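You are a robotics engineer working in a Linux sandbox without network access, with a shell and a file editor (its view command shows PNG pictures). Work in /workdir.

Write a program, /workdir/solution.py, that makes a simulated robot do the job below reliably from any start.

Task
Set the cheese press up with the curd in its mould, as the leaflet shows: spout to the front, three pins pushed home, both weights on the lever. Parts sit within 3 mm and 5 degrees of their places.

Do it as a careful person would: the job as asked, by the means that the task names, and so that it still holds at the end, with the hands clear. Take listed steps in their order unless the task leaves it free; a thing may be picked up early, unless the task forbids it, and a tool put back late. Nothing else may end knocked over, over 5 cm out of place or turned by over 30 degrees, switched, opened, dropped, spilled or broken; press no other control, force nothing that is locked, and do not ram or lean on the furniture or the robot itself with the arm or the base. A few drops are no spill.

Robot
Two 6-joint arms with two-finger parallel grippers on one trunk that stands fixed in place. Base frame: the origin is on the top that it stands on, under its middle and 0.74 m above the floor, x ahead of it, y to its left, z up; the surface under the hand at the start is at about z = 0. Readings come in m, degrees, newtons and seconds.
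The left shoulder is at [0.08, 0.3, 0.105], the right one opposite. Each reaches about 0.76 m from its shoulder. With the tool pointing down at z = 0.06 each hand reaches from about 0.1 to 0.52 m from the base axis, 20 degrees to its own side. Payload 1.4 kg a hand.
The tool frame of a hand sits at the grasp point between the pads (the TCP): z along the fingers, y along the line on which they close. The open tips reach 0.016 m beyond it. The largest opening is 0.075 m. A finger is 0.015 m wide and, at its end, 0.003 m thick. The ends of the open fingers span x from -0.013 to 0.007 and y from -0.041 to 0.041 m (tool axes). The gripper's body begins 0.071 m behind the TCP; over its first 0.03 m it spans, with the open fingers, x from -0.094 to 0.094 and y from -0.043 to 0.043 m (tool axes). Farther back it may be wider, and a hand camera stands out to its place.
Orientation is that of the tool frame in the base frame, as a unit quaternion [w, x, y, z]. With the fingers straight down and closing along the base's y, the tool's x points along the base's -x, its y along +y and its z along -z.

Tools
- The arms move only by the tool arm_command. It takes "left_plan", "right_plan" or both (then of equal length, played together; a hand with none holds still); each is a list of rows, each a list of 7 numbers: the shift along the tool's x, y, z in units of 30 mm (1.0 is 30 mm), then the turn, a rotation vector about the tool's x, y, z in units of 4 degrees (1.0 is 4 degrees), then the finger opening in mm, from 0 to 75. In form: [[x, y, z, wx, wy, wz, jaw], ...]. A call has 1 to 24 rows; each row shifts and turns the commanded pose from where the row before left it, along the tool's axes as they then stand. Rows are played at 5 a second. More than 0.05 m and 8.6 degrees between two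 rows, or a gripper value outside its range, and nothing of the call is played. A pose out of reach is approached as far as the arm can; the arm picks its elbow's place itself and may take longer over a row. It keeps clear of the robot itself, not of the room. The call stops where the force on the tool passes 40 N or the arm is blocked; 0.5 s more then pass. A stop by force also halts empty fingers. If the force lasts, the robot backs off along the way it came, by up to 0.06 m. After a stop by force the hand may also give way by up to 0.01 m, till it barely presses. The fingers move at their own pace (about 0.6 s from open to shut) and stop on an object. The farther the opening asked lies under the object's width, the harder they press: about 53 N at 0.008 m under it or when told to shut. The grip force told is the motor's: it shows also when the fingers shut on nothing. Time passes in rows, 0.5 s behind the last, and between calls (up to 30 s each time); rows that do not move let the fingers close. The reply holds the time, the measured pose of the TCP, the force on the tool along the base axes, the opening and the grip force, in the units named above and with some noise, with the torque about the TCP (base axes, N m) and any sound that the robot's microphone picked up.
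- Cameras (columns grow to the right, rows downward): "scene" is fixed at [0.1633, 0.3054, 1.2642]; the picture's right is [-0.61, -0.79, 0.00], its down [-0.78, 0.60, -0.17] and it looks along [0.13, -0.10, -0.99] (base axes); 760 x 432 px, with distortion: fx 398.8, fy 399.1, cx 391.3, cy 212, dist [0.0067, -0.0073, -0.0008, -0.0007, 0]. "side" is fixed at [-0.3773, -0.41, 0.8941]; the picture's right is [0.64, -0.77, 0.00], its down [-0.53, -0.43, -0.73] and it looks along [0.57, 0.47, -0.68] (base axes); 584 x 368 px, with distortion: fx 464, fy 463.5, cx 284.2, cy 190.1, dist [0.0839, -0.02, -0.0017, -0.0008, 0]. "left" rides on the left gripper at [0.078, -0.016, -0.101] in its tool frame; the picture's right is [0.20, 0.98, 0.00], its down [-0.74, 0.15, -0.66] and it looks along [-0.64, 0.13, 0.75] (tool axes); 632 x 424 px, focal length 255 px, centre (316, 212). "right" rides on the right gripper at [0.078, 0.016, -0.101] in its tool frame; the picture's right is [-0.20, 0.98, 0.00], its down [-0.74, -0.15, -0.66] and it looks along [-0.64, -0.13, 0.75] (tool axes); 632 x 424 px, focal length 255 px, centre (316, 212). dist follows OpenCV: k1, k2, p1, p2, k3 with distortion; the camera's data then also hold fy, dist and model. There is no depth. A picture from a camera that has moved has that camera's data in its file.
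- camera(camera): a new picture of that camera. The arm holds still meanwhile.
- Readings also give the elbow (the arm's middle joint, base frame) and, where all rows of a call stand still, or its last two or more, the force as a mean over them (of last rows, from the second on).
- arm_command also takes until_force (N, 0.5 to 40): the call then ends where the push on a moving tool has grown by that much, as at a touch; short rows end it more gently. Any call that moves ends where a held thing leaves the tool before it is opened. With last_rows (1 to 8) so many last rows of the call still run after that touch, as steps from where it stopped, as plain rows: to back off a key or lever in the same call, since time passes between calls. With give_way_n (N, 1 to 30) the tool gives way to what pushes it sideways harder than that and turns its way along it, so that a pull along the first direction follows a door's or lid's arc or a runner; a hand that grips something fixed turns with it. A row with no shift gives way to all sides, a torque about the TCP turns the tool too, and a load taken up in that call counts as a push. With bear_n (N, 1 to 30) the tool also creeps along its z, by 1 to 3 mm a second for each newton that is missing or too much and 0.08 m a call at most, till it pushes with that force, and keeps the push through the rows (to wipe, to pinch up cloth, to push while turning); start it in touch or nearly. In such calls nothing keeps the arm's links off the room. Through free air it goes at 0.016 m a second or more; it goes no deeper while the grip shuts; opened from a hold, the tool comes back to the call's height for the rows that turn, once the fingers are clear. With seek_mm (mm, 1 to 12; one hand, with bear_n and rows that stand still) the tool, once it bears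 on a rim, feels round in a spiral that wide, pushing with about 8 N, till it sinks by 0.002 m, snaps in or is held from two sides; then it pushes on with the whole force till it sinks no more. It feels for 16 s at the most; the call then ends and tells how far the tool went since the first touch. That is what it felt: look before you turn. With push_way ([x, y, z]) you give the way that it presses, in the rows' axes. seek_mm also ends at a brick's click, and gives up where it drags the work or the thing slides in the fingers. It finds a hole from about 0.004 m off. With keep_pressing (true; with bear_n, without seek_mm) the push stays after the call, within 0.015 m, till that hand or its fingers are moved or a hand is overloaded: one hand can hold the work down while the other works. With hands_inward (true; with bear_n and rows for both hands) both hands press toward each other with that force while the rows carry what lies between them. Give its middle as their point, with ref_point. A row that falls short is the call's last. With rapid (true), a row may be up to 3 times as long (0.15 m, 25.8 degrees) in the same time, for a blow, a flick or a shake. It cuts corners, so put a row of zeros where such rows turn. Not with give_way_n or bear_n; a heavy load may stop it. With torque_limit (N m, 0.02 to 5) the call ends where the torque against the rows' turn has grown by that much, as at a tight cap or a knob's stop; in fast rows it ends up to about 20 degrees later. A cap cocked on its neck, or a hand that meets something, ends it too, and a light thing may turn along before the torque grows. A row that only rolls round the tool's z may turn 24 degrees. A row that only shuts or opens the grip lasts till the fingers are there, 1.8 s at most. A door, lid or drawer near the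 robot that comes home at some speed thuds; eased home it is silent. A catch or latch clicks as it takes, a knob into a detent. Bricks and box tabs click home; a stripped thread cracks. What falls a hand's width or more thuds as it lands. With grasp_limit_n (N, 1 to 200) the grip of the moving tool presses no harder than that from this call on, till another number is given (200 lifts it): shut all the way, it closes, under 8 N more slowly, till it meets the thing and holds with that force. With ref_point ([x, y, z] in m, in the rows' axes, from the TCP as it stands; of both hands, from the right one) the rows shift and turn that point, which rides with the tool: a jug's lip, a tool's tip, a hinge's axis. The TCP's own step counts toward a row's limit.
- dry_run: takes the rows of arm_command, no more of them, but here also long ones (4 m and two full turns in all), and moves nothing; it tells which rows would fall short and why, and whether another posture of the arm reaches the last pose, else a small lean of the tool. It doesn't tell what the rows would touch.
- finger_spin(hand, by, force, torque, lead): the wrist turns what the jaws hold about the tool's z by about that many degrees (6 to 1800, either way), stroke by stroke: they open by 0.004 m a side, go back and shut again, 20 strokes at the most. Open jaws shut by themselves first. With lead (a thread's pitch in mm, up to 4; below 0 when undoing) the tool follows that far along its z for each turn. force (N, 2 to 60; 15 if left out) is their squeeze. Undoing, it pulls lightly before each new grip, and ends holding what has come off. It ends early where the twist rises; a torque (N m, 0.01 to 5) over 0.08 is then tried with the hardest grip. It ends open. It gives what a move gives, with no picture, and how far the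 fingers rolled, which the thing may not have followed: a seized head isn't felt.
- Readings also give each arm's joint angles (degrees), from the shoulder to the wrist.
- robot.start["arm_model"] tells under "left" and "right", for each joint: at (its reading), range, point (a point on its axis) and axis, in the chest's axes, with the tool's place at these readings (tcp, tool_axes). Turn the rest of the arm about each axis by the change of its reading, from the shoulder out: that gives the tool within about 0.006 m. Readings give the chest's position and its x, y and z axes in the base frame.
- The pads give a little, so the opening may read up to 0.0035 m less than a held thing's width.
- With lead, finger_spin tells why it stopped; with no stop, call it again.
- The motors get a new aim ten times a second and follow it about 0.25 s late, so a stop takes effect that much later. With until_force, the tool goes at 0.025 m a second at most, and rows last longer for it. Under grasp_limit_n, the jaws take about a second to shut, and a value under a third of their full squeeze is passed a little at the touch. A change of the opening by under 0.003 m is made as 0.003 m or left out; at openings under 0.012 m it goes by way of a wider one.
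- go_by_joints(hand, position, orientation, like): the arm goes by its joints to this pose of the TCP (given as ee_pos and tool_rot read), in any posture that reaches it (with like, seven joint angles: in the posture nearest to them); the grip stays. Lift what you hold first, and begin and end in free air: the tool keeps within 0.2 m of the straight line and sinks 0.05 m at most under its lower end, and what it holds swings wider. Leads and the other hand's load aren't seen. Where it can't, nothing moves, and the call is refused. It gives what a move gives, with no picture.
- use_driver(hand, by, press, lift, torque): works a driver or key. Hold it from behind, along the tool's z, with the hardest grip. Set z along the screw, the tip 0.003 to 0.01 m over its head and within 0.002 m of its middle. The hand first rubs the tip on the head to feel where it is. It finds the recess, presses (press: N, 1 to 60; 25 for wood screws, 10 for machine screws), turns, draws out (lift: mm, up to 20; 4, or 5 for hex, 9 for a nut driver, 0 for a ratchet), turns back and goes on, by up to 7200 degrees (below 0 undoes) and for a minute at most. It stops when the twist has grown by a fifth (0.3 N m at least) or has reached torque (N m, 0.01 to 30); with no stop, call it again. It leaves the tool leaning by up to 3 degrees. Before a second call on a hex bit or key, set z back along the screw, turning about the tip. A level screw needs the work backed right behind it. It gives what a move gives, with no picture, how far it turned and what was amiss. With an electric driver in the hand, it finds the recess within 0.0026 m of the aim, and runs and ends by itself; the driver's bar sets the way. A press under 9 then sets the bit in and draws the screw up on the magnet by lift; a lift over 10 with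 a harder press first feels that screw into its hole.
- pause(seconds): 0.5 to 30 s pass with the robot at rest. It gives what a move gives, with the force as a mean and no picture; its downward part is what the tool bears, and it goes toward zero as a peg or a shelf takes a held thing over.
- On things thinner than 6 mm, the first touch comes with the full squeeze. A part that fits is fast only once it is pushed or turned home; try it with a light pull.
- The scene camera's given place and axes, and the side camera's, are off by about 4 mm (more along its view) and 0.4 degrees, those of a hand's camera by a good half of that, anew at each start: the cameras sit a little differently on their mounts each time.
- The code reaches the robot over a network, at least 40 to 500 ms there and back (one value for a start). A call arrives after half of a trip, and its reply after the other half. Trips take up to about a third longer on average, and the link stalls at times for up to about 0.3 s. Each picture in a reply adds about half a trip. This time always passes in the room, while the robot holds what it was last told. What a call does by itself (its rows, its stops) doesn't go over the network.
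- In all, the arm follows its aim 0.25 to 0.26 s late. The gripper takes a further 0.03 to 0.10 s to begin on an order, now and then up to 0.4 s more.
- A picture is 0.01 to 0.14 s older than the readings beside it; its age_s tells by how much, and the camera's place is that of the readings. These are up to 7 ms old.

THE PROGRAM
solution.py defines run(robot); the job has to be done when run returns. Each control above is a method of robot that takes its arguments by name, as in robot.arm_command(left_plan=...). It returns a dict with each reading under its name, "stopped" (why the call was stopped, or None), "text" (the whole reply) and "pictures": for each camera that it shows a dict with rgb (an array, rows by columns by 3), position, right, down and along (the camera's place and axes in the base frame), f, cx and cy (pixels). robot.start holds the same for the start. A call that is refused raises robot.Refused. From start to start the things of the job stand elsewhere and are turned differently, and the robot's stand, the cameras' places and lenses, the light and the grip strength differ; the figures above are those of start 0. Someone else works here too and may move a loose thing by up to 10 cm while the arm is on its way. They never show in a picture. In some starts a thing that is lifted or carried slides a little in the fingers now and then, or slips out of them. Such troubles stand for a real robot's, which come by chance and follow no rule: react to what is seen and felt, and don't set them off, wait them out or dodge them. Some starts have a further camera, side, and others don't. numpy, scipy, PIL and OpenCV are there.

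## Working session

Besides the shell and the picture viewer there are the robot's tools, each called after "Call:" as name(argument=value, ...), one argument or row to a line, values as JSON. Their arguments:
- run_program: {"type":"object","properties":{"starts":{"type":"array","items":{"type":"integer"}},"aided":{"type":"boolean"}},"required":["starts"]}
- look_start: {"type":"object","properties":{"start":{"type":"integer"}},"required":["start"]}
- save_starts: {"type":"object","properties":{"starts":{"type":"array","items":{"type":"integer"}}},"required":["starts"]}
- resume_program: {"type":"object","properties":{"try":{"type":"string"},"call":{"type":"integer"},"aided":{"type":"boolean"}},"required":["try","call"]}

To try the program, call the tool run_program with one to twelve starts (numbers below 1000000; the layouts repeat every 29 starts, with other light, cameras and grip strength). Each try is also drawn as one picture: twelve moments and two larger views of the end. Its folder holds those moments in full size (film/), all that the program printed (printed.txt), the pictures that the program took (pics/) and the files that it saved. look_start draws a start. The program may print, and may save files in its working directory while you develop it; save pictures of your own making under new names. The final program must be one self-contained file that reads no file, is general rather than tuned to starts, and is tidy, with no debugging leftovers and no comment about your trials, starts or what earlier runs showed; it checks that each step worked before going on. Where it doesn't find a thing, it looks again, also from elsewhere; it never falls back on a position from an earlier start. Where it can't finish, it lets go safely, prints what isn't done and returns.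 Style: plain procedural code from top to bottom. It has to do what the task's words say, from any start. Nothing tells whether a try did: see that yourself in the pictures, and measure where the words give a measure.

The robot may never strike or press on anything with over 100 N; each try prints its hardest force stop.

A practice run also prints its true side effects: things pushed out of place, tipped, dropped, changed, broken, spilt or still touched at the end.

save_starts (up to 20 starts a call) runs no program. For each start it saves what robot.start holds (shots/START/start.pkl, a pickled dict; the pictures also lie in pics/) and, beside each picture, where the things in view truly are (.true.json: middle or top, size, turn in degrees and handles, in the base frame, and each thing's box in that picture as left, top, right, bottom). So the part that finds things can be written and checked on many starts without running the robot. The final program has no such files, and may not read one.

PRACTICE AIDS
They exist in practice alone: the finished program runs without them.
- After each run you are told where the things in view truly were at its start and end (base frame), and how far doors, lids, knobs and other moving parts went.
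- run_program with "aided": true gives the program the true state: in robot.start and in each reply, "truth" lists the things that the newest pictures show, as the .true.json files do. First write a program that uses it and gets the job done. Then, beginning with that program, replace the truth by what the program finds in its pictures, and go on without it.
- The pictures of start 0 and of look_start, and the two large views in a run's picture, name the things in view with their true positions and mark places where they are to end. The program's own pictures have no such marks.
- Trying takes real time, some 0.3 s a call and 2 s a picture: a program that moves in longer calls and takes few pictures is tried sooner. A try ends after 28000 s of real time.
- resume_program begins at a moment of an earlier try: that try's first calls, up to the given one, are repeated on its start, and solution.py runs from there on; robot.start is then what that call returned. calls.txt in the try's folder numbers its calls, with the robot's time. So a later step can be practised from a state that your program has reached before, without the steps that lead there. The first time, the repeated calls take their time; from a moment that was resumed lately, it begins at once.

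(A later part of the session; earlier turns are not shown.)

```bash
cd /workdir && cat s/i_grips.py s/j_hands.py
```

```text
# ---------------------------------------------------------------- choosing grips

def opening(width):
    return np.minimum(np.maximum(width + 14, 18), 75)


def hand_balls(arm, G, jaw):
    """The balls of the hand alone, with the tool at G."""
    q = np.array([0.0, 0, 90, 60, 90, 0])
    P, r = arm_balls(arm, q, jaw)
    keep = np.r_[:len(r) - LINKS, len(r) - 4:len(r)]
    return place(G @ inv(true_frames(arm, q)[6]), P[keep]), r[keep]


def squared(thing, G):
    """The grip once the fingers are shut: a pin that is taken askew rolls square between them."""
    return rx(-np.degrees(np.arctan(G[..., 2, 1] / G[..., 1, 1]))) @ G if thing['kind'] == 'pin' else G


def own_grips(arm, sort):
    """Which of a sort's grips keep the hand off the thing itself."""
    K = KINDS[sort]
    fits = np.zeros(len(K['grips']), bool)
    for width in np.unique(K['widths']):
        same = K['widths'] == width
        d = distances(*hand_balls(arm, K['grips'][same], opening(width)), K['shape']['blocks'])
        fits[same] = (d[:, FINGERS:].min(1) > 4 * MM) & ((d[:, :FINGERS].min(1) > 2 * MM) | (width < 5))
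    return np.flatnonzero(fits)


def seat_of(job, step):
    """Where the step's part belongs, by the latest look at what it sits on."""
    return (job['parts'][step['onto']] if step['onto'] else job['press'])['T'] @ step['seat']


def along(job, step, mm):
    """The part's pose so far before its seat."""
    base = (job['parts'][step['onto']] if step['onto'] else job['press'])['T']
    lift = {'lever': 2.5, 'pin': 0.4}.get(step['kind'], 0)
    return base @ pose((np.multiply.outer(mm, step['way']) + lift * UP) * MM) @ step['seat']


def nearest_turn(job, step, P):
    turns = KINDS[step['kind']]['turns']
    return turns[np.argmax(np.einsum('ij,nij->n', P[:3, :3], (seat_of(job, step) @ turns)[:, :3, :3]))]


def off_way(job, step, P):
    """How far (mm) a part at P is before its seat, and how far its farthest point is off the way there."""
    K, seat = KINDS[step['kind']], along(job, step, 0) @ nearest_turn(job, step, P)
    way = unit(along(job, step, 1)[:3, 3] - seat[:3, 3])
    points = K['balls'][:, :3] * (UP if len(K['turns']) > 2 else 1)
    errors = (place(P, points) - place(seat, points)) / MM
    return (P[:3, 3] - seat[:3, 3]) @ way / MM, np.linalg.norm(errors - np.outer(errors @ way, way), axis=1).max()


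def on_its_way(job, step, P):
    """Whether a part at P is already in its seat or in the way to it."""
    depth, aside = off_way(job, step, P)
    return bool(-8 < depth < hover(step) + 3 and aside < 16)


def hover(step):
    return step['entries'][0] + (14 if step['kind'] == 'lever' else 7)


def nest(job, step):
    """The mould, for a part that goes into it: the fingers are kept off that by how they grip."""
    return [job['parts']['mould']] if step['onto'] == 'mould' else []


def placing_ease(job, arm, thing, step, G, widths):
    """For each turn of the part at its seat and each grip, the ease of setting it there."""
    path = along(job, step, np.linspace(step['stop'], hover(step), 4))
    T = path @ (KINDS[step['kind']]['turns'][:, None] @ G)[:, :, None]
    return ease(arm, T, opening(widths), obstacles(job, [thing] + nest(job, step)))


def approach(thing, T, airborne=False):
    """Tool poses from the grip T back to where the fingers are clear of the thing: upward, or in the air backward."""
    if airborne:
        return T[..., None, :, :] @ pose(np.outer((0, 0.025, 0.055), -UP))
    return pose(np.outer((0, 0.025, 0.055), UP)) @ T[..., None, :, :]


def grip_table(job, thing, step):
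    """For each arm: the grips it can use, their ease at the seat, and their best turn and ease where the thing lies."""
    K, table = KINDS[step['kind']], {}
    for hand, arm in job['arms'].items():
        g = own_grips(arm, step['kind'])
        there = placing_ease(job, arm, thing, step, squared(thing, K['grips'][g]), K['widths'][g]).max(0)
        G = K['turns'][:, None] @ K['grips'][g]
        blocks = obstacles(job, [thing] + nest(job, step) * on_its_way(job, step, thing['T']))
        here = ease(arm, approach(thing, thing['T'] @ G), opening(K['widths'][g]), blocks)
        table[hand] = {'G': G, 'width': K['widths'][g], 'cost': K['costs'][g], 'there': there, 'here': here.max(0), 'turn': here.argmax(0)}
    return table


def good_grips(options, most=24):
    """The grips that serve best at the seat, in each of the thing's turns."""
    worth = options['there'] - 0.5 * options['cost']
    best = [g for g in np.argsort(-worth)[:max(most // len(options['G']), 3) * 3:1] if options['there'][g] > 0.15]
    turns = len(options['G'])
    return options['G'][:, best].reshape(-1, 4, 4), np.tile(options['width'][best], turns), np.tile(worth[best], turns)


def free_spots(job, arm, thing, G, width):
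    """Poses on the bare table for a thing that is held by G, and the ease of laying it there."""
    K, rng = KINDS[thing['kind']], np.random.default_rng(2)
    X = pose(rng.uniform((0.14, -0.42, 0), (0.52, 0.42, 0), (2500, 3)) + job['press']['T'][:3, 3] * (0, 1, 0)) @ rz(rng.uniform(0, 360, 2500)) @ K['rests'][0]
    blocks = obstacles(job, [thing])
    robot = TRUNK + shoulder_blocks(300, 165) + shoulder_blocks(-300, 165)
    P, r = place(X, K['balls'][:, :3]), K['balls'][:, 3]
    X = X[(distances(P, r, blocks).min(1) > 22 * MM) & (distances(P, r, robot).min(1) > 38 * MM)][:500]
    return X, ease(arm, approach(thing, X @ G), opening(width), blocks)


def table_stop(job, arm, thing, G, width, table):
    """A free spot where a thing held by G can be laid down and taken up again for its seat."""
    X, first = free_spots(job, arm, thing, G, width)
    best, blocks = {'worth': -1}, obstacles(job, [thing])
    for i in np.argsort(0.3 * np.linalg.norm(X[:, :3, 3] - thing['T'][:3, 3], axis=1) - first)[:60]:
        for hand, options in table.items():
            G2, widths, worth = good_grips(options)
            if len(G2) and first[i] > best['worth']:
                second = np.minimum(ease(job['arms'][hand], approach(thing, X[i] @ G2), opening(widths), blocks), worth)
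                best = max(best, {'worth': min(first[i], second.max()), 'T': X[i], 'taker': None}, key=lambda b: b['worth'])
        if best['worth'] > 0.7:
            break
    return best


def air_stop(job, arm, thing, G, width, table):
    """A pose in the air where the other hand can take a thing held by G for its seat."""
    taker, rng = other(job, arm), np.random.default_rng(3)
    G2, widths, worth = good_grips(table[taker['hand']])
    X = pose(rng.uniform((0.2, -0.15, 0.12), (0.5, 0.15, 0.34), (1500, 3))) @ rz(rng.uniform(0, 360, 1500)) @ ry(rng.uniform(-50, 50, 1500))
    K, blocks = KINDS[thing['kind']], obstacles(job, [thing])
    X = X[distances(place(X, K['balls'][:, :3]), K['balls'][:, 3], blocks).min(1) >= 35 * MM]
    first = ease(arm, approach(thing, X @ G, True), opening(width), blocks)
    X, first = X[first > 0.5], first[first > 0.5]
    P, r = hand_balls(arm, G, opening(width))
    best = {'worth': -1}
    for g in np.argsort(-worth) if len(X) else ():
        P2, r2 = hand_balls(taker, G2[g], opening(widths[g]))
        between = (np.linalg.norm(P[:, None] - P2, axis=2) - r[:, None] - r2).min()
        bound = min(worth[g], (between - 30 * MM) / (30 * MM))
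        if bound <= max(best['worth'], 0):
            continue
        second = np.minimum(ease(taker, approach(thing, X @ G2[g], True), opening(widths[g]), blocks), first)
        for i in np.argsort(-second)[:8]:
            if min(second[i], bound) > max(best['worth'], 0):
                (A, a), (B, b) = (arm_balls(who, joints_for(who, X[i] @ grip), 40) for who, grip in ((arm, G), (taker, G2[g])))
                between = (np.linalg.norm(A[:, None] - B, axis=2) - a[:, None] - b).min()
                found = {'worth': min(second[i], bound, (between - 30 * MM) / (30 * MM)), 'T': X[i], 'taker': taker, 'G': G2[g], 'width': widths[g]}
                best = max(best, found, key=lambda b: b['worth'])
    return best


def best_stop(job, arm, thing, G, width, table):
    """Where a thing that is held by G should change its grip."""
    stop = table_stop(job, arm, thing, G, width, table)
    if stop['worth'] < 0.35 and thing['kind'] in ('beam', 'lever'):
        stop = max(stop, air_stop(job, arm, thing, G, width, table), key=lambda s: s['worth'])
    return stop


def choose_grip(job, thing, step):
    """The arm and grip to take a thing with: for its seat if that is easy enough, else for a stop on the way."""
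    table, choices = grip_table(job, thing, step), []
    for hand, o in table.items():
        for g in np.flatnonzero(o['here'] > 0):
            choices.append({'arm': job['arms'][hand], 'G': o['G'][o['turn'][g], g], 'width': o['width'][g], 'lift': o['here'][g] - 0.5 * o['cost'][g],
                            'direct': min(o['here'][g], o['there'][g]), 'worth': min(o['here'][g], o['there'][g]) * 0.8 + 0.1 * (o['here'][g] + o['there'][g]) - 0.5 * o['cost'][g]})
    if not choices:
        raise Setback('no grip on the ' + thing['kind'])
    direct = max(choices, key=lambda c: c['worth'] + 9 * (c['direct'] > 0.3) + 9 * (c['direct'] > 0))
    if direct['direct'] > 0.3:
        return direct
    best, order = dict(direct, worth=direct['direct'] + 0.15 * (direct['direct'] > 0)), sorted(choices, key=lambda c: -c['lift'])
    for choice in order[:2] + order[2:120:9]:
        if choice['lift'] > best['worth']:
            stop = best_stop(job, choice['arm'], thing, squared(thing, choice['G']), choice['width'], table)
            best = max(best, dict(choice, worth=min(stop['worth'], choice['lift']), stop=stop), key=lambda c: c['worth'])
        if best['worth'] > 0.55:
            break
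    return best if best['worth'] > 0 else order[0]


# ---------------------------------------------------------------- taking, passing on and letting go

PARK = np.array([-110.0, -10, 100, 60, 90, 0])


def parked(arm):
    return np.abs(arm['q'] - PARK).max() < 5


def park(job, arm):
    if not parked(arm):
        travel(job, arm, PARK)


def in_tool_axes(arm, basis):
    return np.kron(np.eye(2), tool(arm)[:3, :3]) @ basis


def is_empty(arm):
    return arm['gap'] < max(0.5 * arm['shut'], 0.4)


def look_in_hand(job, arm, views, wide=False):
    """Measures how the held thing sits in the fingers. It is taken to sit as before unless the pictures show that it slid."""
    thing, T = arm['holds'], tool(arm)
    if is_empty(arm):
        raise Setback('the %s has slipped out of the fingers' % thing['kind'])
    fit, P = measure(job, thing, views, in_tool_axes(arm, loose((1.2, 0.6, 1.2), (0.7, 0.7, 0.7))), (7, 4, 3), T[:3, 3], T @ arm['anchor'])
    if len(views) > 1:
        arm['anchor'] = inv(T) @ P
    if wide or fit['share'] < 0.75 or arm['gap'] < arm['shut'] - 2:
        slid, Q = measure(job, thing, views, in_tool_axes(arm, loose((5, 1, 5), (2.5, 7, 2.5))), (30, 12, 5, 3), T[:3, 3])
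        if slid['count'] > 1.15 * fit['count'] + 6:
            fit, P, arm['anchor'] = slid, Q, inv(T) @ Q
    log('in hand', fit['share'], fit['count'], arm['gap'], offset(inv(T) @ P @ inv(arm['grip']), np.eye(4)) * SHOW, verr(thing, P))
    for view in views: snap(job, view, [(thing, P)])
    if fit['share'] < (0.4 if wide else 0.25) and fit['visible'] > 45:
        raise Setback('the %s is not in the fingers as it was taken' % thing['kind'])
    arm['grip'] = inv(T) @ P


def withdraw(job, arm):
    """Draws the open fingers off what they held: straight if that is easy, else by whatever small move gains most room."""
    for _ in range(3):
        T, rng = tool(arm), np.random.default_rng(4)
        ways = unit(np.vstack([UP, -T[:3, 2], UP - T[:3, 2], rng.normal(size=(300, 3))]))
        turns = np.radians(7) * rng.normal(size=ways.shape) * (np.arange(len(ways)) > 60)[:, None]
        paths = np.array([[nudged(T, share * np.r_[0.035 * way, turn]) for share in (0.1, 0.3, 0.6, 1)] for way, turn in zip(ways, turns)])
        q = joints_for(arm, paths)
        room = clearance(arm, np.nan_to_num(q), arm['gap'], obstacles(job) + arm_blocks(other(job, arm)))
        worth = (np.minimum(room, 22 * MM) + 4 * np.minimum(room - 6 * MM, 0)).sum(1) + 6 * MM * (np.arange(len(ways)) < 3)
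        able = np.flatnonzero(joint_room(q).min(1) > min(joint_room(arm['q'][None])[0] - 0.5, 1))
        if not len(able):
            return
        best = able[np.argmax(worth[able])]
        log('withdraw', best, room[best] * 1e3)
        glide(job, arm, paths[best, -1], 0.008)
        if room[best, -1] > 18 * MM:
            return


def let_go(job, arm):
    thing = arm['holds']
    thing['T'] = pose_of(job, thing)
    set_jaw(job, arm, arm['gap'] + 3)
    set_jaw(job, arm, opening(arm['width']))
    arm['holds'] = None
    if other(job, arm)['holds'] is not thing:
        thing['state'] = 'loose'
    withdraw(job, arm)


def take(job, arm, thing, G, width, view, airborne=False):
    """From the start of its approach, closes the hand on a thing."""
    basis = loose(2, 1.5) if airborne else loose((2, 2, 1.5), (0.3, 0.3, 1.5))
    path = approach(thing, thing['T'] @ G, airborne)
    glide(job, arm, path[2])
    near = nudged(path[0], offset(path[1], path[0]) * 0.2)
    if glide(job, arm, near, until_force=9)['stopped']:
        glide(job, arm, path[2])
        raise failure(arm, 'the fingers were stopped on the way to the ' + thing['kind'])
    fit, T = measure(job, thing, [view, hand_view(job, arm)], basis, (7, 4, 3))
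    log('near', fit['share'], fit['count'], offset(T, thing['T']) * SHOW, verr(thing, T))
    if fit['share'] < 0.5:
        glide(job, arm, path[2])
        raise Setback('the %s is no longer where it was seen' % thing['kind'])
    thing['T'] = T
    home_in(job, arm, T @ G, 0.8 * MM, 3)
    grip = inv(tool(arm)) @ T
    reply = set_jaw(job, arm, 0, grasp_limit_n=KINDS[thing['kind']]['squeeze'])
    if KINDS[thing['kind']]['squeeze'] < 10:
        reply = note(job, job['robot'].pause(seconds=1.5))
    log('shut', arm['gap'], reply[arm['hand'] + '_finger_force'], offset(tool(arm), T @ G) * SHOW)
    if not width - 4.5 - 8 * (thing['kind'] == 'curd') < arm['gap'] < width + 3.5 or arm['gap'] < 0.4:
        set_jaw(job, arm, opening(width))
        withdraw(job, arm)
        raise failure(arm, 'the fingers did not close on the %s as meant' % thing['kind'])
    centred = inv(squared(thing, G))
    centred[[0, 2], 3] += place(grip @ G, np.zeros(3))[[0, 2]]
    arm.update(holds=thing, grip=centred, anchor=centred, width=width, shut=arm['gap'])
    thing['state'] = 'held'


def fetch(job, thing, step):
    """Picks a loose thing up; gives the arm that holds it."""
    for _ in range(4):
        choice = choose_grip(job, thing, step)
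        arm, G, planned = choice['arm'], choice['G'], thing['T']
        log('grip', thing['kind'], arm['hand'], choice['worth'], 'stop' in choice, np.degrees(np.arccos(-G[2, 2])), G[:3, 3] * 1e3)
        park(job, other(job, arm))
        arm['jaw'] = opening(choice['width'])
        travel(job, arm, joints_for(arm, approach(thing, planned @ G)[2]))
        view = hand_view(job, arm)
        relocate(job, thing, view)
        distance, angle = apart(thing['T'], planned)
        if distance < 12 * MM and angle < 7:
            break
    else:
        raise Setback('the %s keeps moving' % thing['kind'])
    take(job, arm, thing, G, choice['width'], view)
    if not on_its_way(job, step, thing['T']):
        glide(job, arm, at(0, 0, 45) @ tool(arm))
    look_in_hand(job, arm, [hand_view(job, arm)], True)
    return arm


def lay_down(job, arm, T):
    """Sets the held thing down on the table at T. One that has got awry in the fingers is lowered by feel and has to be sought again."""
    thing = arm['holds']
    park(job, other(job, arm))
    travel(job, arm, joints_for(arm, at(0, 0, 35) @ T @ inv(arm['grip'])))
    try:
        look_in_hand(job, arm, [hand_view(job, arm)])
        home_in(job, arm, at(0, 0, 5) @ T @ inv(arm['grip']), 1 * MM, 2)
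        seen = T
    except Setback:
        seen = None
    glide(job, arm, at(0, 0, -1) @ T @ inv(arm['grip']), 0.002, until_force=5)
    let_go(job, arm)
    thing.update(T=seen, upset=thing['upset'] or seen is None)


def put_aside(job, arm):
    X, worth = free_spots(job, arm, arm['holds'], inv(arm['grip']), arm['width'])
    if not len(X) or worth.max() <= 0:
        raise Setback('there is no room to lay the %s down' % arm['holds']['kind'])
    lay_down(job, arm, X[np.argmax(worth - 0.3 * np.linalg.norm(X[:, :3, 3] - tool(arm)[:3, 3], axis=1))])


def hand_over(job, arm, stop):
    """The other hand takes the held thing in the air; gives that arm."""
    thing, taker = arm['holds'], stop['taker']
    park(job, taker)
    travel(job, arm, joints_for(arm, stop['T'] @ inv(arm['grip'])))
    look_in_hand(job, arm, [hand_view(job, arm)])
    thing['T'] = pose_of(job, thing)
    taker['jaw'] = opening(stop['width']) + 8
    travel(job, taker, joints_for(taker, approach(thing, thing['T'] @ stop['G'], True)[2]))
    view = hand_view(job, taker)
    fit, thing['T'] = measure(job, thing, [view], loose(4, 1.5), (16, 7, 4, 3))
    if fit['share'] < 0.5:
        raise Setback('the %s hand does not see the %s that it is to take over' % (taker['hand'], thing['kind']))
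    arm['grip'] = inv(tool(arm)) @ thing['T']
    take(job, taker, thing, stop['G'], stop['width'], view, True)
    let_go(job, arm)
    park(job, arm)
    look_in_hand(job, taker, [hand_view(job, taker)], True)
    return taker


def seat_turn(job, arm, step):
    """The ease with which the arm can set the part it holds, and the part's best turn for that."""
    there = placing_ease(job, arm, arm['holds'], step, inv(arm['grip'])[None], arm['width'])[:, 0]
    return there.max(), KINDS[step['kind']]['turns'][np.argmax(there)]


def bring(job, thing, step):
    """Gets a thing into a hand that can set it in its seat; gives that arm."""
    arm = next((arm for arm in job['arms'].values() if arm['holds'] is thing), None)
    for _ in range(4):
        arm = arm or fetch(job, thing, step)
        there = seat_turn(job, arm, step)[0]
        if there > 0.2 or on_its_way(job, step, pose_of(job, thing)):
            return arm
        stop = best_stop(job, arm, thing, inv(arm['grip']), arm['width'], grip_table(job, thing, step))
        log('stop', there, stop['worth'], stop.get('taker') is not None)
        if there > 0 and there + 0.15 > stop['worth']:
            return arm
        if stop['worth'] <= 0:
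            break
        arm = hand_over(job, arm, stop) if stop['taker'] else lay_down(job, arm, stop['T'])
        if thing['T'] is None:
            break
    raise Setback('no arm can bring the %s to its seat' % thing['kind'])
```

```bash
cd /workdir && cat s/h_find.py s/c_parts.py dbg.py
```

```text
# ---------------------------------------------------------------- finding things

def colour_maps(view):
    """For each material, how much each pixel looks like it rather than like the table."""
    if 'maps' not in view:
        lab = view['lab']
        red, yellow = lab[..., 1] / (lab[..., 0] + 16), lab[..., 2] / (lab[..., 0] + 16)
        black = likeness(lab, np.array(BLACK))
        table = soft((-0.24 - yellow) / 0.1) * (1 - black)
        maps = np.array([likeness(lab, np.array(stuff)) * (1 - table) for stuff in range(TABLE)] + [table])
        maps[BLACK] = black * soft((0.1 - red) / 0.06)
        maps[DARK] = np.maximum(soft((45 - lab[..., 0]) / 10) * soft((red - 0.06) / 0.06), 0.7 * black)
        maps[CREAM] *= soft((yellow + 0.01) / 0.07) * soft((0.05 - np.abs(red + 0.03)) / 0.04)
        maps[METAL] = maps[PALE] * soft((0.1 - yellow) / 0.07)
        maps[PALE] *= soft((0.03 - yellow) / 0.07)
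        view['maps'] = maps
    return view['maps']


def colour_at(view, stuff, X):
    u, v = np.moveaxis(np.rint(pixels(view, place(inv(view['T']), X))).astype(int), -1, 0)
    inside = (u >= 0) & (u < view['size'][0]) & (v >= 0) & (v < view['size'][1])
    return colour_maps(view)[stuff, v * inside, u * inside] * inside


def outline_merits(view, E, T, blur=1.0):
    """For a shape's edge points at the poses T: which are outline, how far the picture shows the material inside
    and the table outside of them, and points that lie behind the outside."""
    eye = view['T'][:3, 3]
    own_eye = place(inv(T), eye)[..., None, :]
    X, out, outline, _ = contour(E, own_eye)
    gap = out * np.maximum(1.4 * np.linalg.norm(X - own_eye, axis=-1, keepdims=True) / view['f'][0], 1.5 * MM)
    inner, outer, stuff = place(T, X - gap), place(T, X + (1 + blur) * gap), E[:, 14].astype(int)
    around = colour_at(view, TABLE, place(T, X + out * 18 * MM))
    beside = np.maximum(colour_at(view, TABLE, outer), (0.3 + 0.6 * around) * (1 - colour_at(view, stuff, outer)))
    return outline, colour_at(view, stuff, inner) * beside, eye + 1.4 * (outer - eye)


def outline_score(view, form, T, blockers):
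    """How well the picture shows a shape at T, from 0 to 1, and which of its edge points stand out against the table."""
    counted, merit, behind = outline_merits(view, form['edges'], T)
    counted &= ~hidden(view['T'][:3, 3], behind, shifted(form, T)['solids'])
    shown = counted & ~hidden(view['T'][:3, 3], behind, blockers)
    return merit[shown].sum() / max(shown.sum(), 0.45 * counted.sum(), 1), counted


def overlap(sort, T, rival):
    blocks = [(rival['T'] @ B, half, corner) for B, half, corner in KINDS[rival['kind']]['shape']['blocks']]
    return np.mean(distances(place(T, KINDS[sort]['balls'][:, :3]), 0.0, blocks) < -1 * MM) > 0.15


def hiding(job, thing, view):
    """What may hide a thing on the table: the arms and the other things, those on the press with some margin."""
    high = [planes - (0, 0, 0, 12 * MM) for part in job['parts'].values() if part is not thing for planes in shape_of(job, part)['solids']]
    return view['arms'] + solids(job, thing) + high


def lying(job, thing, view, T):
    """Fits a thing that lies on the table near T to the picture; gives its score and pose."""
    form, blockers = KINDS[thing['kind']]['shape'], solids(job, thing)
    fit = align([view], shifted(form, T), blockers, T[:3, 3], loose((6, 6, 0.5), (0.05, 0.05, 4)), (7, 4, 3))
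    T = fit['move'] @ T
    if any(rival is not thing and rival['T'] is not None and rival['state'] != 'held' and overlap(thing['kind'], T, rival) for rival in job['things']):
        return 0.0, T
    if any(sort == thing['kind'] and apart(T, ghost)[0] < 0.02 and T[2, :3] @ ghost[2, :3] > 0.9 for sort, ghost in job['ghosts']):
        return 0.0, T
    return outline_score(view, form, T, hiding(job, thing, view))[0] * (0.4 + 0.6 * fit['share']), T


def drawn_poses(job, thing, rest, view, rng):
    """Random poses of a thing, on the table or the press's base, that put some part of it on a pixel of its colour."""
    K, eye, fixed = KINDS[thing['kind']], view['T'][:3, 3], thing['state'] == 'fixed'
    inner = rng.choice(place(rest, K['balls'][:, :3]), 400000)
    ground = np.c_[rng.uniform((-0.05, -0.85), (0.78, 0.85), (len(inner), 2)), np.zeros(len(inner))]
    if thing['upset']:
        ground[:, 2] = BASE_TOP * MM * (np.abs(place(inv(job['press']['T']), ground)[:, :2]) < (0.067, 0.14)).all(1)
    X = ground + inner * UP
    like = colour_at(view, np.bincount(K['shape']['edges'][:, 14].astype(int)).argmax(), X)
    keep = np.flatnonzero(like > 0.4)[:30000]
    keep = keep[~hidden(eye, X[keep], hiding(job, thing, view))]
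    chance = like[keep] ** 2 * (0.1 + np.mean([colour_at(view, TABLE, X[keep] + 0.035 * way) for way in circle(8)], 0))
    keep = rng.choice(keep, 14000, p=chance / chance.sum()) if len(keep) else keep
    return pose(ground[keep]) @ rz(rng.uniform(-1, 1, len(keep)) * (25 if fixed else 180)) @ pose(-inner[keep] * (1, 1, 0)) @ rest


def best_pose(job, thing, rest, view):
    """The score and pose with which a picture best shows a thing lying this way. The best of many drawn poses are bred for some rounds."""
    form, rng = KINDS[thing['kind']]['shape'], np.random.default_rng(0)
    T = drawn_poses(job, thing, rest, view, rng)
    if not len(T):
        return 0.0, None
    often = sum(outline_score(view, form, drawn, [])[1] * 1.0 for drawn in T[:12]) ** 2
    if thing['kind'] == 'plunger' and rest[2, 2] == 1 and view['T'][2, 2] < -0.9:
        often *= form['edges'][:, 2] > 0.058
    E = rng.choice(form['edges'], 80, p=often / often.sum())
    for blur in (3, 2.2, 1.6, 1.2, 0.9, 0.7):
        rated = [outline_merits(view, E, T[i:i + 2000], blur) for i in range(0, len(T), 2000)]
        T = T[np.argsort(np.concatenate([-np.sum(outline * merit, 1) / (outline.sum(1) + 3) for outline, merit, _ in rated]))]
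        best = T[np.sort(np.unique(T[:, :2, 3] // 0.03 @ (1, 100), return_index=True)[1])[:24]]
        T = np.repeat(best, 50, 0)
        centre, n = pose(T[:, :3, 3]), len(T)
        turn = rng.normal(size=n) * blur * rng.choice((0.7, 2, 8), n)
        T = np.vstack([best, pose(rng.normal(size=(n, 3)) * (3, 3, 0) * blur * MM * rng.choice((0.5, 1, 3), (n, 1))) @ centre @ rz(turn) @ inv(centre) @ T])
    score, T = max((lying(job, thing, view, T) for T in best[:7]), key=lambda found: found[0])
    return best_turn(job, thing, view, score, T)


def search(job, thing, view):
    """Where the picture shows a thing, or None. One that may have been upset is also sought tipped over."""
    found = []
    for rest in KINDS[thing['kind']]['rests']:
        if rest[2, 2] == 1 or thing['upset']:
            score, T = best_pose(job, thing, rest, view)
            found.append((score - 0.05 * (rest[2, 2] < 1), T))
    score, T = max(found, key=lambda f: f[0])
    log('search', thing['kind'], np.array([f[0] for f in found]) * 100, T[:3, 3] * 1e3 if score > 0 else '')
    return T if score > {'press': 0.3, 'leaflet': 0.2, 'weight': 0.62, 'plunger': 0.69 - 0.12 * thing['upset']}.get(thing['kind'], 0.5) else None


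def spout_first(view, T, blockers):
    """A tray's pose on the table, turned to where the picture shows its spout."""
    tried = T @ rz(np.arange(0, 360, 4.0))
    outline, merit, _ = outline_merits(view, SPOUT['edges'], tried)
    X = place(tried, SPOUT['edges'][:, :3]).reshape(-1, 3)
    shown = outline & ~hidden(view['T'][:3, 3], X, blockers + shifted(drum(55, 0, 18, ANY), T)['solids']).reshape(outline.shape)
    scores = (merit * shown).sum(1) / np.maximum(shown.sum(1), 0.4 * outline.sum(1))
    return tried[np.argmax(scores)] if scores.max() > max(0.15, 1.6 * scores[[-1, 0, 1]].max()) else T


def end_for_end(T):
    """The lever's pose with its two ends changed over."""
    return T @ rz(180) if T[2, 2] > 0.5 else T @ at(0, 0, 26) @ rx(180)


def best_turn(job, thing, view, score, T):
    """The tray and the lever look much the same when they are turned round; this tries those turns."""
    if thing['kind'] == 'tray':
        return lying(job, thing, view, spout_first(view, T, []))
    if thing['kind'] == 'lever':
        return max((score, T), lying(job, thing, view, end_for_end(T)), key=lambda found: found[0])
    return score, T


def fixed_view(job, picture):
    """A fixed camera's view, with its place corrected so that it agrees with the others on where the press is."""
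    view, press = dict(make_view(picture), arms=[planes for arm in job['arms'].values() for planes in arm_solids(arm)]), job['press']
    if press['T'] is not None:
        fit = align([view], shape_of(job, press), solids(job, press), press['T'][:3, 3], loose((10, 10, 1), (0.05, 0.05, 0.2)), (10, 5, 3))
        if fit['share'] > 0.6 and fit['count'] > 40:
            view['T'] = inv(fit['move']) @ view['T']
    return view


def on_table(thing):
    """Whether a thing lies on the table or, after a fall, on the press's base."""
    balls = KINDS[thing['kind']]['balls']
    return bool((place(thing['T'], balls[:, :3])[:, 2] - balls[:, 3]).min() < (0.03 if thing['upset'] else 0.012))


def missing(job):
    return [thing for thing in job['things'] if thing['T'] is None and thing['state'] != 'held']


def survey(job):
    """Checks with the fixed cameras that the loose things are where they were, and looks for those that are not."""
    for name in job['cameras']:
        view = fixed_view(job, job['robot'].camera(camera=name)['pictures'][name])
        for thing in job['things'] * (name == 'scene'):
            if thing['T'] is not None and thing['state'] == 'loose' and on_table(thing):
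                balls = place(thing['T'], KINDS[thing['kind']]['balls'][:, :3])
                if not hidden(view['T'][:3, 3], balls, view['arms'] + solids(job, thing)).any() and lying(job, thing, view, thing['T'])[0] < 0.3:
                    log('gone', thing['kind'])
                    thing['T'] = None
        for thing in missing(job):
            thing['T'] = search(job, thing, view)
        if all(thing['kind'].endswith('stand') for thing in missing(job)):
            break


def look_around(job, things):
    """Looks for things with the hands' cameras, over one stretch of the table after another, until all are found."""
    for x, y in ((0.15, 0), (0.45, 0), (0.2, 0.25), (0.2, -0.25), (0.5, 0.3), (0.5, -0.3), (0.25, 0.5), (0.25, -0.5)):
        spot, sought = np.array([x, y + job['press']['T'][1, 3], 0]), [thing for thing in things if thing['T'] is None]
        arm = job['arms']['left' if spot[1] > 0 else 'right']
        q = viewpoints(job, arm, spot[None], 0.3, 0.42) if sought and not arm['holds'] else []
        if len(q):
            travel(job, arm, q[np.argmin((true_frames(arm, q)[6] @ mount(arm))[:, 2, 2])])
            view = hand_view(job, arm)
            for thing in sought:
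                thing['T'] = search(job, thing, view)
            park(job, arm)


def relocate(job, thing, view):
    """Measures a thing that is about to be taken, and its neighbours, from near by."""
    basis = loose((7, 7, 2), (3, 3, 4) if thing['upset'] else (0.3, 0.3, 4)) if on_table(thing) else loose(2, 2)
    tried = [thing['T']] + [end_for_end(thing['T'])] * (thing['kind'] == 'lever' and on_table(thing))
    fit, T = max((measure(job, thing, [view], basis, (24, 10, 4, 3), T=T) for T in tried), key=lambda found: found[0]['share'])
    if fit['share'] < 0.8:
        around = [measure(job, thing, [view], basis, (24, 10, 4, 3), T=pose(0.013 * way) @ start) for way in circle(6) for start in tried]
        fit, T = max([(fit, T)] + around, key=lambda found: found[0]['share'] * (found[0]['count'] >= 25))
    if thing['kind'] == 'tray':
        T = turn_to_spout(job, thing, [view], spout_first(view, T, hiding(job, thing, view)))[1]
    log('found', fit['share'], fit['count'], offset(T, thing['T']) * SHOW, verr(thing, T))
    snap(job, view, [(thing, T)])
    if fit['share'] < 0.6 or fit['count'] < 25:
        job['ghosts'].append((thing['kind'], thing['T']))
        thing['T'] = None
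        raise Setback('the %s is not where it was seen' % thing['kind'])
    thing['T'] = T
    for near in job['things']:
        if near is not thing and near['state'] == 'loose' and near['T'] is not None and apart(near['T'], T)[0] < 0.2:
            fit, P = measure(job, near, [view], loose((5, 5, 1), (0.2, 0.2, 3)), (16, 7, 4, 3))
            if fit['share'] > 0.7 and fit['count'] > 40:
                near['T'] = P


# ---------------------------------------------------------------- the things of the job (sizes in millimetres)

POST_Y, BASE_TOP, SHOULDER, LOW_HOLE, HIGH_HOLE = 100.2, 22.0, 140.0, 152.3, 205.6
PIVOT_Y, PIVOT_Z, PEG_Y, PEG_SEAT = 114.0, 13.1, -121.1, 14.3
DOWN = pose(R=np.diag([-1.0, 1.0, -1.0]))
SPOUT = shifted(join(drum(6.8, 54, 82, METAL, OUTLINE, 1), rim(5.8, 82, 1, -1, BLACK)), at(0, 0, 10) @ ry(-90))


def press_shape():
    S = [box(-67, 67, -139.6, 139.6, 0, BASE_TOP, WOOD, radius=2), cross_hole(12.5, POST_Y, HIGH_HOLE, 4.1)]
    for s in (1, -1):
        S += [box(-22.6, 22.6, s * POST_Y - 17.7, s * POST_Y + 17.7, 17, SHOULDER, WOOD, radius=1.5), cross_hole(12.5, s * POST_Y, LOW_HOLE, 4.1),
              hull(slab(7.6 * s, 12.5 * s, 88.4, 112, 138) + slab(7.6 * s, 12.5 * s, 88.4, 112, 222.3) + slab(7.6 * s, 10.7 * s, 90.2, 110.2, 225), WOOD)]
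        for u in (1, -1):
            S += [shifted(drum(3.9, 20, 30.5, WOOD), at(42.9 * u, 42.9 * s, 0)), shifted(rim(3.5, 22.8, 1, 1, ANY), at(54.1 * u, 127.3 * s, 0))]
    return join(*S, hull(slab(-12.5, 12.5, -112, -88.4, 138) + slab(-12.5, 12.5, -112, -88.4, 170.5) + slab(-10.7, 10.7, -110.2, -90.2, 173.2), WOOD),
                shape(solids=[solid(slab(-12.5, 12.5, 87, 113.4, 138) + slab(-12.5, 12.5, 87, 113.4, 191))]),
                block(-12.5, 12.5, -112, -88.4, 138, 173.2), block(-12.5, 12.5, 88.4, 112, 138, 225))


def tray_shape():
    inside = [rim(r, z, 1, out, METAL, NOOK) for r, z, out in ((52.9, 4.5, -1), (34, 4.5, -1), (34, 8.6, -1), (36.1, 8.6, 1))]
    return join(tube(52.9, 56, 3.9, 18, METAL), *inside, SPOUT, dict(drum(56, 0, 3.9, METAL), edges=np.zeros((0, 15))), block(-56, 56, -56, 56, 0, 18, 56))


def beam_shape():
    S = [box(-23, 23, -130, 130, 0, 24, WOOD, CREASE)]
    for z, up in ((24, 1), (0, -1)):
        S.append(rim(8.25, z, up, -1, WOOD))
        sides = join(line((13.6, -12.7, z), (13.6, 12.7, z), up * UP, (-1, 0, 0), WOOD), line((-13.6, 12.7, z), (13.6, 12.7, z), up * UP, (0, -1, 0), WOOD))
        S += [shifted(sides, at(0, y, 0) @ rz(turn)) for y in (POST_Y, -POST_Y) for turn in (0, 180)]
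    return join(*S, cross_hole(23, POST_Y, 12, 4.1), cross_hole(23, -POST_Y, 12, 4.1))


def lever_shape():
    body = hull([(x, y, z) for x in (-7, 7) for y, z in ((136, 0), (136, 27.5), (93.7, 27.5), (-136, 10.5), (-136, 0))], WOOD, CREASE)
    body['edges'] = body['edges'][np.sum(body['edges'][:, 6:9] * body['edges'][:, 9:12], 1) < 0.9]
    peg = join(drum(3.55, 13, 54.6, ANY, OUTLINE, 1.5), drum(12, 11.1, PEG_SEAT, ANY))
    return join(body, cross_hole(7, PIVOT_Y, PIVOT_Z, 4.15), shifted(peg, at(0, PEG_Y, 0)), *[block(-7, 7, y, y + 68, 0, z) for y, z in ((68, 27.5), (0, 25), (-68, 20), (-136, 15))])


def leaflet_shape():
    sheet = hull([(x, y, z) for y in (-212, 212) for x, z in ((-94, 0), (-92, 0), (57, 262), (59, 262))], PALE)
    return join(sheet, shifted(block(0, 40, -212, 212, 0, 303), at(-94, 0, 0) @ ry(30)), block(0, 97, -212, 212, 0, 160))


def pinches(spots, z, width, leans, frame=np.eye(4), floor=3.0, cost=0.0, best_lean=20):
    """Grips at these spots along the frame's x: closing along its y, leaning about that, with the tips above the floor.
    Each is the tool's pose, the width between the pads and a cost."""
    out = []
    for x in spots:
        for lean in leans:
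            c, s = np.cos(np.radians(lean)), np.sin(np.radians(lean))
            height = max(z, floor + 5 * c + max(7 * s, -6 * s))
            out.append((frame @ at(x, 0, height) @ ry(-lean) @ DOWN @ at(0, 0, -11), width, cost + (x / 130) ** 2 + ((lean - best_lean) / 110) ** 2))
    return out


def flat_pinches(spots, thickness):
    """Grips on a long part's top and bottom faces, with the tool level. They can be taken only in the air."""
    return [grip for y in spots for side in (90, -90) for roll in (90, -90)
            for grip in pinches([0], -2, thickness, range(-45, 46, 15), at(0, y, thickness / 2) @ rz(side) @ rx(roll), -99, (y / 200) ** 2, 0)]


def filling(form):
    """Balls (x, y, z, radius) that fill a shape's blocks."""
    balls = []
    for B, half, corner in form['blocks']:
        r = min(half.min(), 12 * MM)
        steps = [np.linspace(r - h, h - r, int(np.ceil((h - r) / max(r, 7 * MM) * 1.1)) + 1) for h in half]
        P = np.stack(np.meshgrid(*steps), -1).reshape(-1, 3)
        if corner:
            P[:, :2] *= np.minimum(1, (corner - r) / np.maximum(np.linalg.norm(P[:, :2], axis=1), 1e-9))[:, None]
        balls.append(np.c_[place(B, P), np.full(len(P), 1.15 * r)])
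    return np.vstack(balls)


def kind(form, turns=(0,), grips=(), squeeze=200, rests=(np.eye(4),)):
    """A sort of thing: its shape, the turns that leave it the same, its grips, how hard it may be squeezed (N) and how it can lie."""
    poses, widths, costs = (np.array([grip[k] for grip in grips], float) for k in range(3))
    return {'shape': form, 'balls': filling(form), 'turns': rz(np.array(turns, float)), 'rests': rests,
            'grips': poses, 'widths': widths, 'costs': costs, 'squeeze': squeeze}


def catalogue():
    round_, leans, steep, upright = range(0, 360, 15), range(-40, 51, 5), (-60, -50, -40, 50, 60), np.eye(4)
    by_rim = [grip for a in range(0, 360, 15) if abs(a - 90) > 35 for turn in (0, 180)
              for grip in pinches([0], 0, 3, range(-10, 41, 10), rz(a) @ at(0, 54.4, 0) @ rz(turn) @ at(-4, 0, 0), 6.5)]
    by_head = [grip for turn in (0, 180) for grip in pinches([0], 0, 16, range(-30, 36, 5), at(-27, 0, 0) @ rz(turn), -5.5, best_lean=0)]
    by_head += [(rx(roll) @ at(0, 0, 3) @ G, width, cost + 0.7) for roll in (-22, 22) for G, width, cost in by_head[::2]]
    beam_grips = pinches(range(-90, 91, 15), 10, 46, leans, rz(90), 4) + flat_pinches((-50, -25, 25, 50), 24)
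    lever_grips = [grip for turn in (90, -90) for grip in pinches(range(-75, 76, 15), 11, 14, leans, rz(turn), 3)] + flat_pinches((50, 62), 25)
    by_peg = [grip for turn in (0, 180) for grip in pinches([0], 30, 7, range(-10, 51, 5), at(0, PEG_Y, 0) @ rz(turn), cost=0.7)]
    pin = join(box(-39, -11.5, -7.9, 7.9, -7.8, 7.8, RED, CREASE, 1), shifted(drum(3.95, -13, 39, WOOD, OUTLINE, 2.5), ry(90)))
    return {
        'press': kind(press_shape()),
        'tray': kind(tray_shape(), grips=by_rim),
        'mould': kind(tube(29.5, 33, 0, 78, PALE, OUTLINE, 1.1), round_, pinches([0], 52, 66, [*range(-10, 46, 5), *steep]), 20, (upright, at(-39, 0, 33) @ ry(90))),
        'curd': kind(drum(28.2, 0, 58, CREAM, OUTLINE, 4.2), round_, pinches([0], 45, 58, [*range(0, 41, 5), *steep]), 5.2,
                     (upright, at(0, 0, 6), at(-29, 0, 28.2) @ ry(90))),
        'follower': kind(join(drum(29.1, 0, 9.8, GREEN, CREASE, 0.6), drum(13.9, 9, 34, GREEN, OUTLINE, 1.5)), round_, pinches([0], 24, 28, range(-10, 46, 5))),
        'beam': kind(beam_shape(), (0, 180), beam_grips, rests=(upright, at(-12, 0, 23) @ ry(90))),
        'pin': kind(pin, grips=by_head, rests=(at(0, 0, 8),)),
        'plunger': kind(join(drum(20, 58.4, 74, WOOD, OUTLINE, 1.6), drum(7.9, 0, 62, WOOD, OUTLINE, 3)), round_,
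                        pinches([0], 63, 40, [*range(-10, 50, 5), *steep, 70, 80, -70, -80], floor=56), rests=(upright, at(-40, 0, 7.1) @ ry(77.7))),
        'lever': kind(lever_shape(), grips=lever_grips + by_peg, rests=(upright, *[at(-13 * s, 0, 9.6) @ rx(-1.1) @ ry(90 * s) for s in (1, -1)])),
        'weight': kind(join(drum(26, 0, 17, BLACK, OUTLINE, 0.9), rim(4.8, 17, 1, -1, BLACK)), round_, pinches([0], 0, 52, range(-10, 51, 5), floor=2.5)),
        'leaflet': kind(leaflet_shape()),
        'plunger stand': kind(box(-28, 28, -28, 28, 0, 26, DARK), (0, 90, 180, 270)),
        'curd stand': kind(drum(40, 0, 6, PALE, OUTLINE), round_),
    }


def leaflet_step(name, sort, seat, entries, way=UP, onto=None, stop=0.0, lead=3.0, through=None):
    """A part goes to its seat on the press, or on the part of an earlier step. It comes from the given way, meets
    openings at the entries and is let go at the stop (both in mm before the seat). The arm is soft, so it presses
    the harder the farther its aim runs ahead of the part: the lead (mm) is the most that this may be."""
    return {'name': name, 'kind': sort, 'seat': seat, 'entries': entries, 'way': np.array(way, float), 'onto': onto, 'stop': stop, 'lead': lead, 'through': through}


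KINDS = catalogue()
FRONT, RIGHT = (-1, 0, 0), (0, -1, 0)
LEAFLET = [
    leaflet_step('tray', 'tray', at(0, 0, BASE_TOP), (9,)),
    leaflet_step('mould', 'mould', at(0, 0, 4), (4.6,), onto='tray'),
    leaflet_step('curd', 'curd', at(0, 0, 0), (78, 62), onto='mould', stop=45),
    leaflet_step('follower', 'follower', at(0, 0, 58), (20,), onto='mould', stop=2),
    leaflet_step('beam', 'beam', at(0, 0, SHOULDER), (85, 33)),
    leaflet_step('left pin', 'pin', at(-11.5, POST_Y, LOW_HOLE - SHOULDER), (50.5,), FRONT, 'beam', lead=9),
    leaflet_step('right pin', 'pin', at(-11.5, -POST_Y, LOW_HOLE - SHOULDER), (50.5,), FRONT, 'beam', lead=9),
    leaflet_step('plunger', 'plunger', at(0, 0, -22), (46,), onto='beam', stop=1.5),
    leaflet_step('lever', 'lever', at(0, POST_Y - PIVOT_Y, HIGH_HOLE - PIVOT_Z), (34,), RIGHT, lead=5),
    leaflet_step('lever pin', 'pin', at(-1, POST_Y, HIGH_HOLE), (50.5,), FRONT, lead=9, through='lever'),
    leaflet_step('first weight', 'weight', at(0, PEG_Y, PEG_SEAT), (41,), onto='lever', stop=1.5),
    leaflet_step('second weight', 'weight', at(0, PEG_Y, PEG_SEAT + 17), (24,), onto='lever', stop=1.5),
]


import pickle
np.set_printoptions(precision=2,suppress=True,linewidth=200)
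SHOW=np.array([1e3,1e3,1e3,57.3,57.3,57.3])
LOG=open('log.txt','w') if 'dev' not in globals().get('MODE','') else None
def log(*a):
    s=' '.join(('%.2f'%x if isinstance(x,float) else '['+' '.join('%.1f'%y for y in x.ravel())+']' if isinstance(x,np.ndarray) else str(x)) for x in a)
    print(s,file=LOG,flush=True)
SNAPS=[]
def snap(job,view,items):
    SNAPS.append(1); d={k:v for k,v in view.items() if k!='lab'}
    d['rgb']=(cv2.cvtColor(view['lab'],cv2.COLOR_Lab2RGB)*255).astype(np.uint8) if 'rgb' not in view else view['rgb']
    pickle.dump((d,[(t['kind'],T) for t,T in items],[(t['kind'],pose_of(job,t)) for t in job['things'] if t['T'] is not None and not any(t is u for u,_ in items)]),open('snap%03d.pkl'%len(SNAPS),'wb')); log('   snap',len(SNAPS))
_make_view=make_view
def make_view(p): return dict(_make_view(p),rgb=p['rgb'])
_route=route
def route(job,arm,goal,m):
    p=_route(job,arm,goal,m)
    if LOG: pickle.dump((CALLS[0],strip(job),arm['hand'],goal,p),open('route.pkl','ab'))
    return p
TRUTH={}
CALLS=[0]; CMD={}; STEP=['']
class Spy:
    def __init__(s,r):
        s.r=r; s.Refused=r.Refused; s.start=r.start
        for h in SIDE: CMD[h]=read_pose(r.start,h)
    def __getattr__(s,n):
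        def f(**k):
            CALLS[0]+=1
            out=getattr(s.r,n)(**k)
            if out.get('truth') and n=='camera': TRUTH['now']=out['truth']
            if n=='arm_command':
                for h in SIDE:
                    if h+'_plan' in k:
                        for r in k[h+'_plan']: CMD[h]=CMD[h]@pose(np.array(r[:3])*0.03,Rotation.from_rotvec(np.radians(np.array(r[3:6])*4)).as_matrix())
                        P=read_pose(out,h); d,a=apart(P,CMD[h])
                        pickle.dump((CALLS[0],STEP[0],h,len(k[h+'_plan']),solve_joints(h,CMD[h]),solve_joints(h,P),out[h+'_contact_force'],out[h+'_ft_torque'],out['stopped']),open('k.pkl','ab'))
                        odd=[l for l in out['text'].split('\n') if ':' not in l[:22]]
                        if out['stopped'] or a>9 or 'short' in out['text'] or 'reach' in out['text']: log('ODD call',CALLS[0],h,d*1e3,a,solve_joints(h,P),' '.join(odd)[:260])
                        if out['stopped']: CMD[h]=P
            return out
        return f
def strip(job): return {k:v for k,v in job.items() if k not in('robot','arms')}|{'arms':{h:dict(a,lens={k:v for k,v in a['lens'].items() if k not in('lab','rgb','maps')}) for h,a in job['arms'].items()}}
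def keep(job,step):
    STEP[0]=step['name']; log('call',CALLS[0]); pickle.dump((strip(job),CALLS[0],dict(CMD)),open('job_%s.pkl'%step['name'].replace(' ','_'),'wb'))
MID={'tray':(-13,0,9),'mould':(0,0,39),'curd':(0,0,29),'follower':(0,0,17),'beam':(0,0,12),'pin':(0,0,0),'plunger':(0,0,37),'lever':(0,0,27.5),'weight':(0,0,8.5)}
def verr(thing,T):
    k=thing['kind']; p=place(T,np.array(MID[k])*MM); c=[t for t in TRUTH.get('now',[]) if t['name'].split()[-1]==k]
    if not c: return ''
    t=min(c,key=lambda t:np.linalg.norm(p-t['centre'])); a=(np.degrees(np.arctan2(T[1,0],T[0,0]))-t['yaw']-90+90)%180-90
    return 'E['+' '.join('%.1f'%x for x in (p-t['centre'])*1e3)+(' y%.1f]'%a if len(KINDS[k]['turns'])<3 else ']')
```

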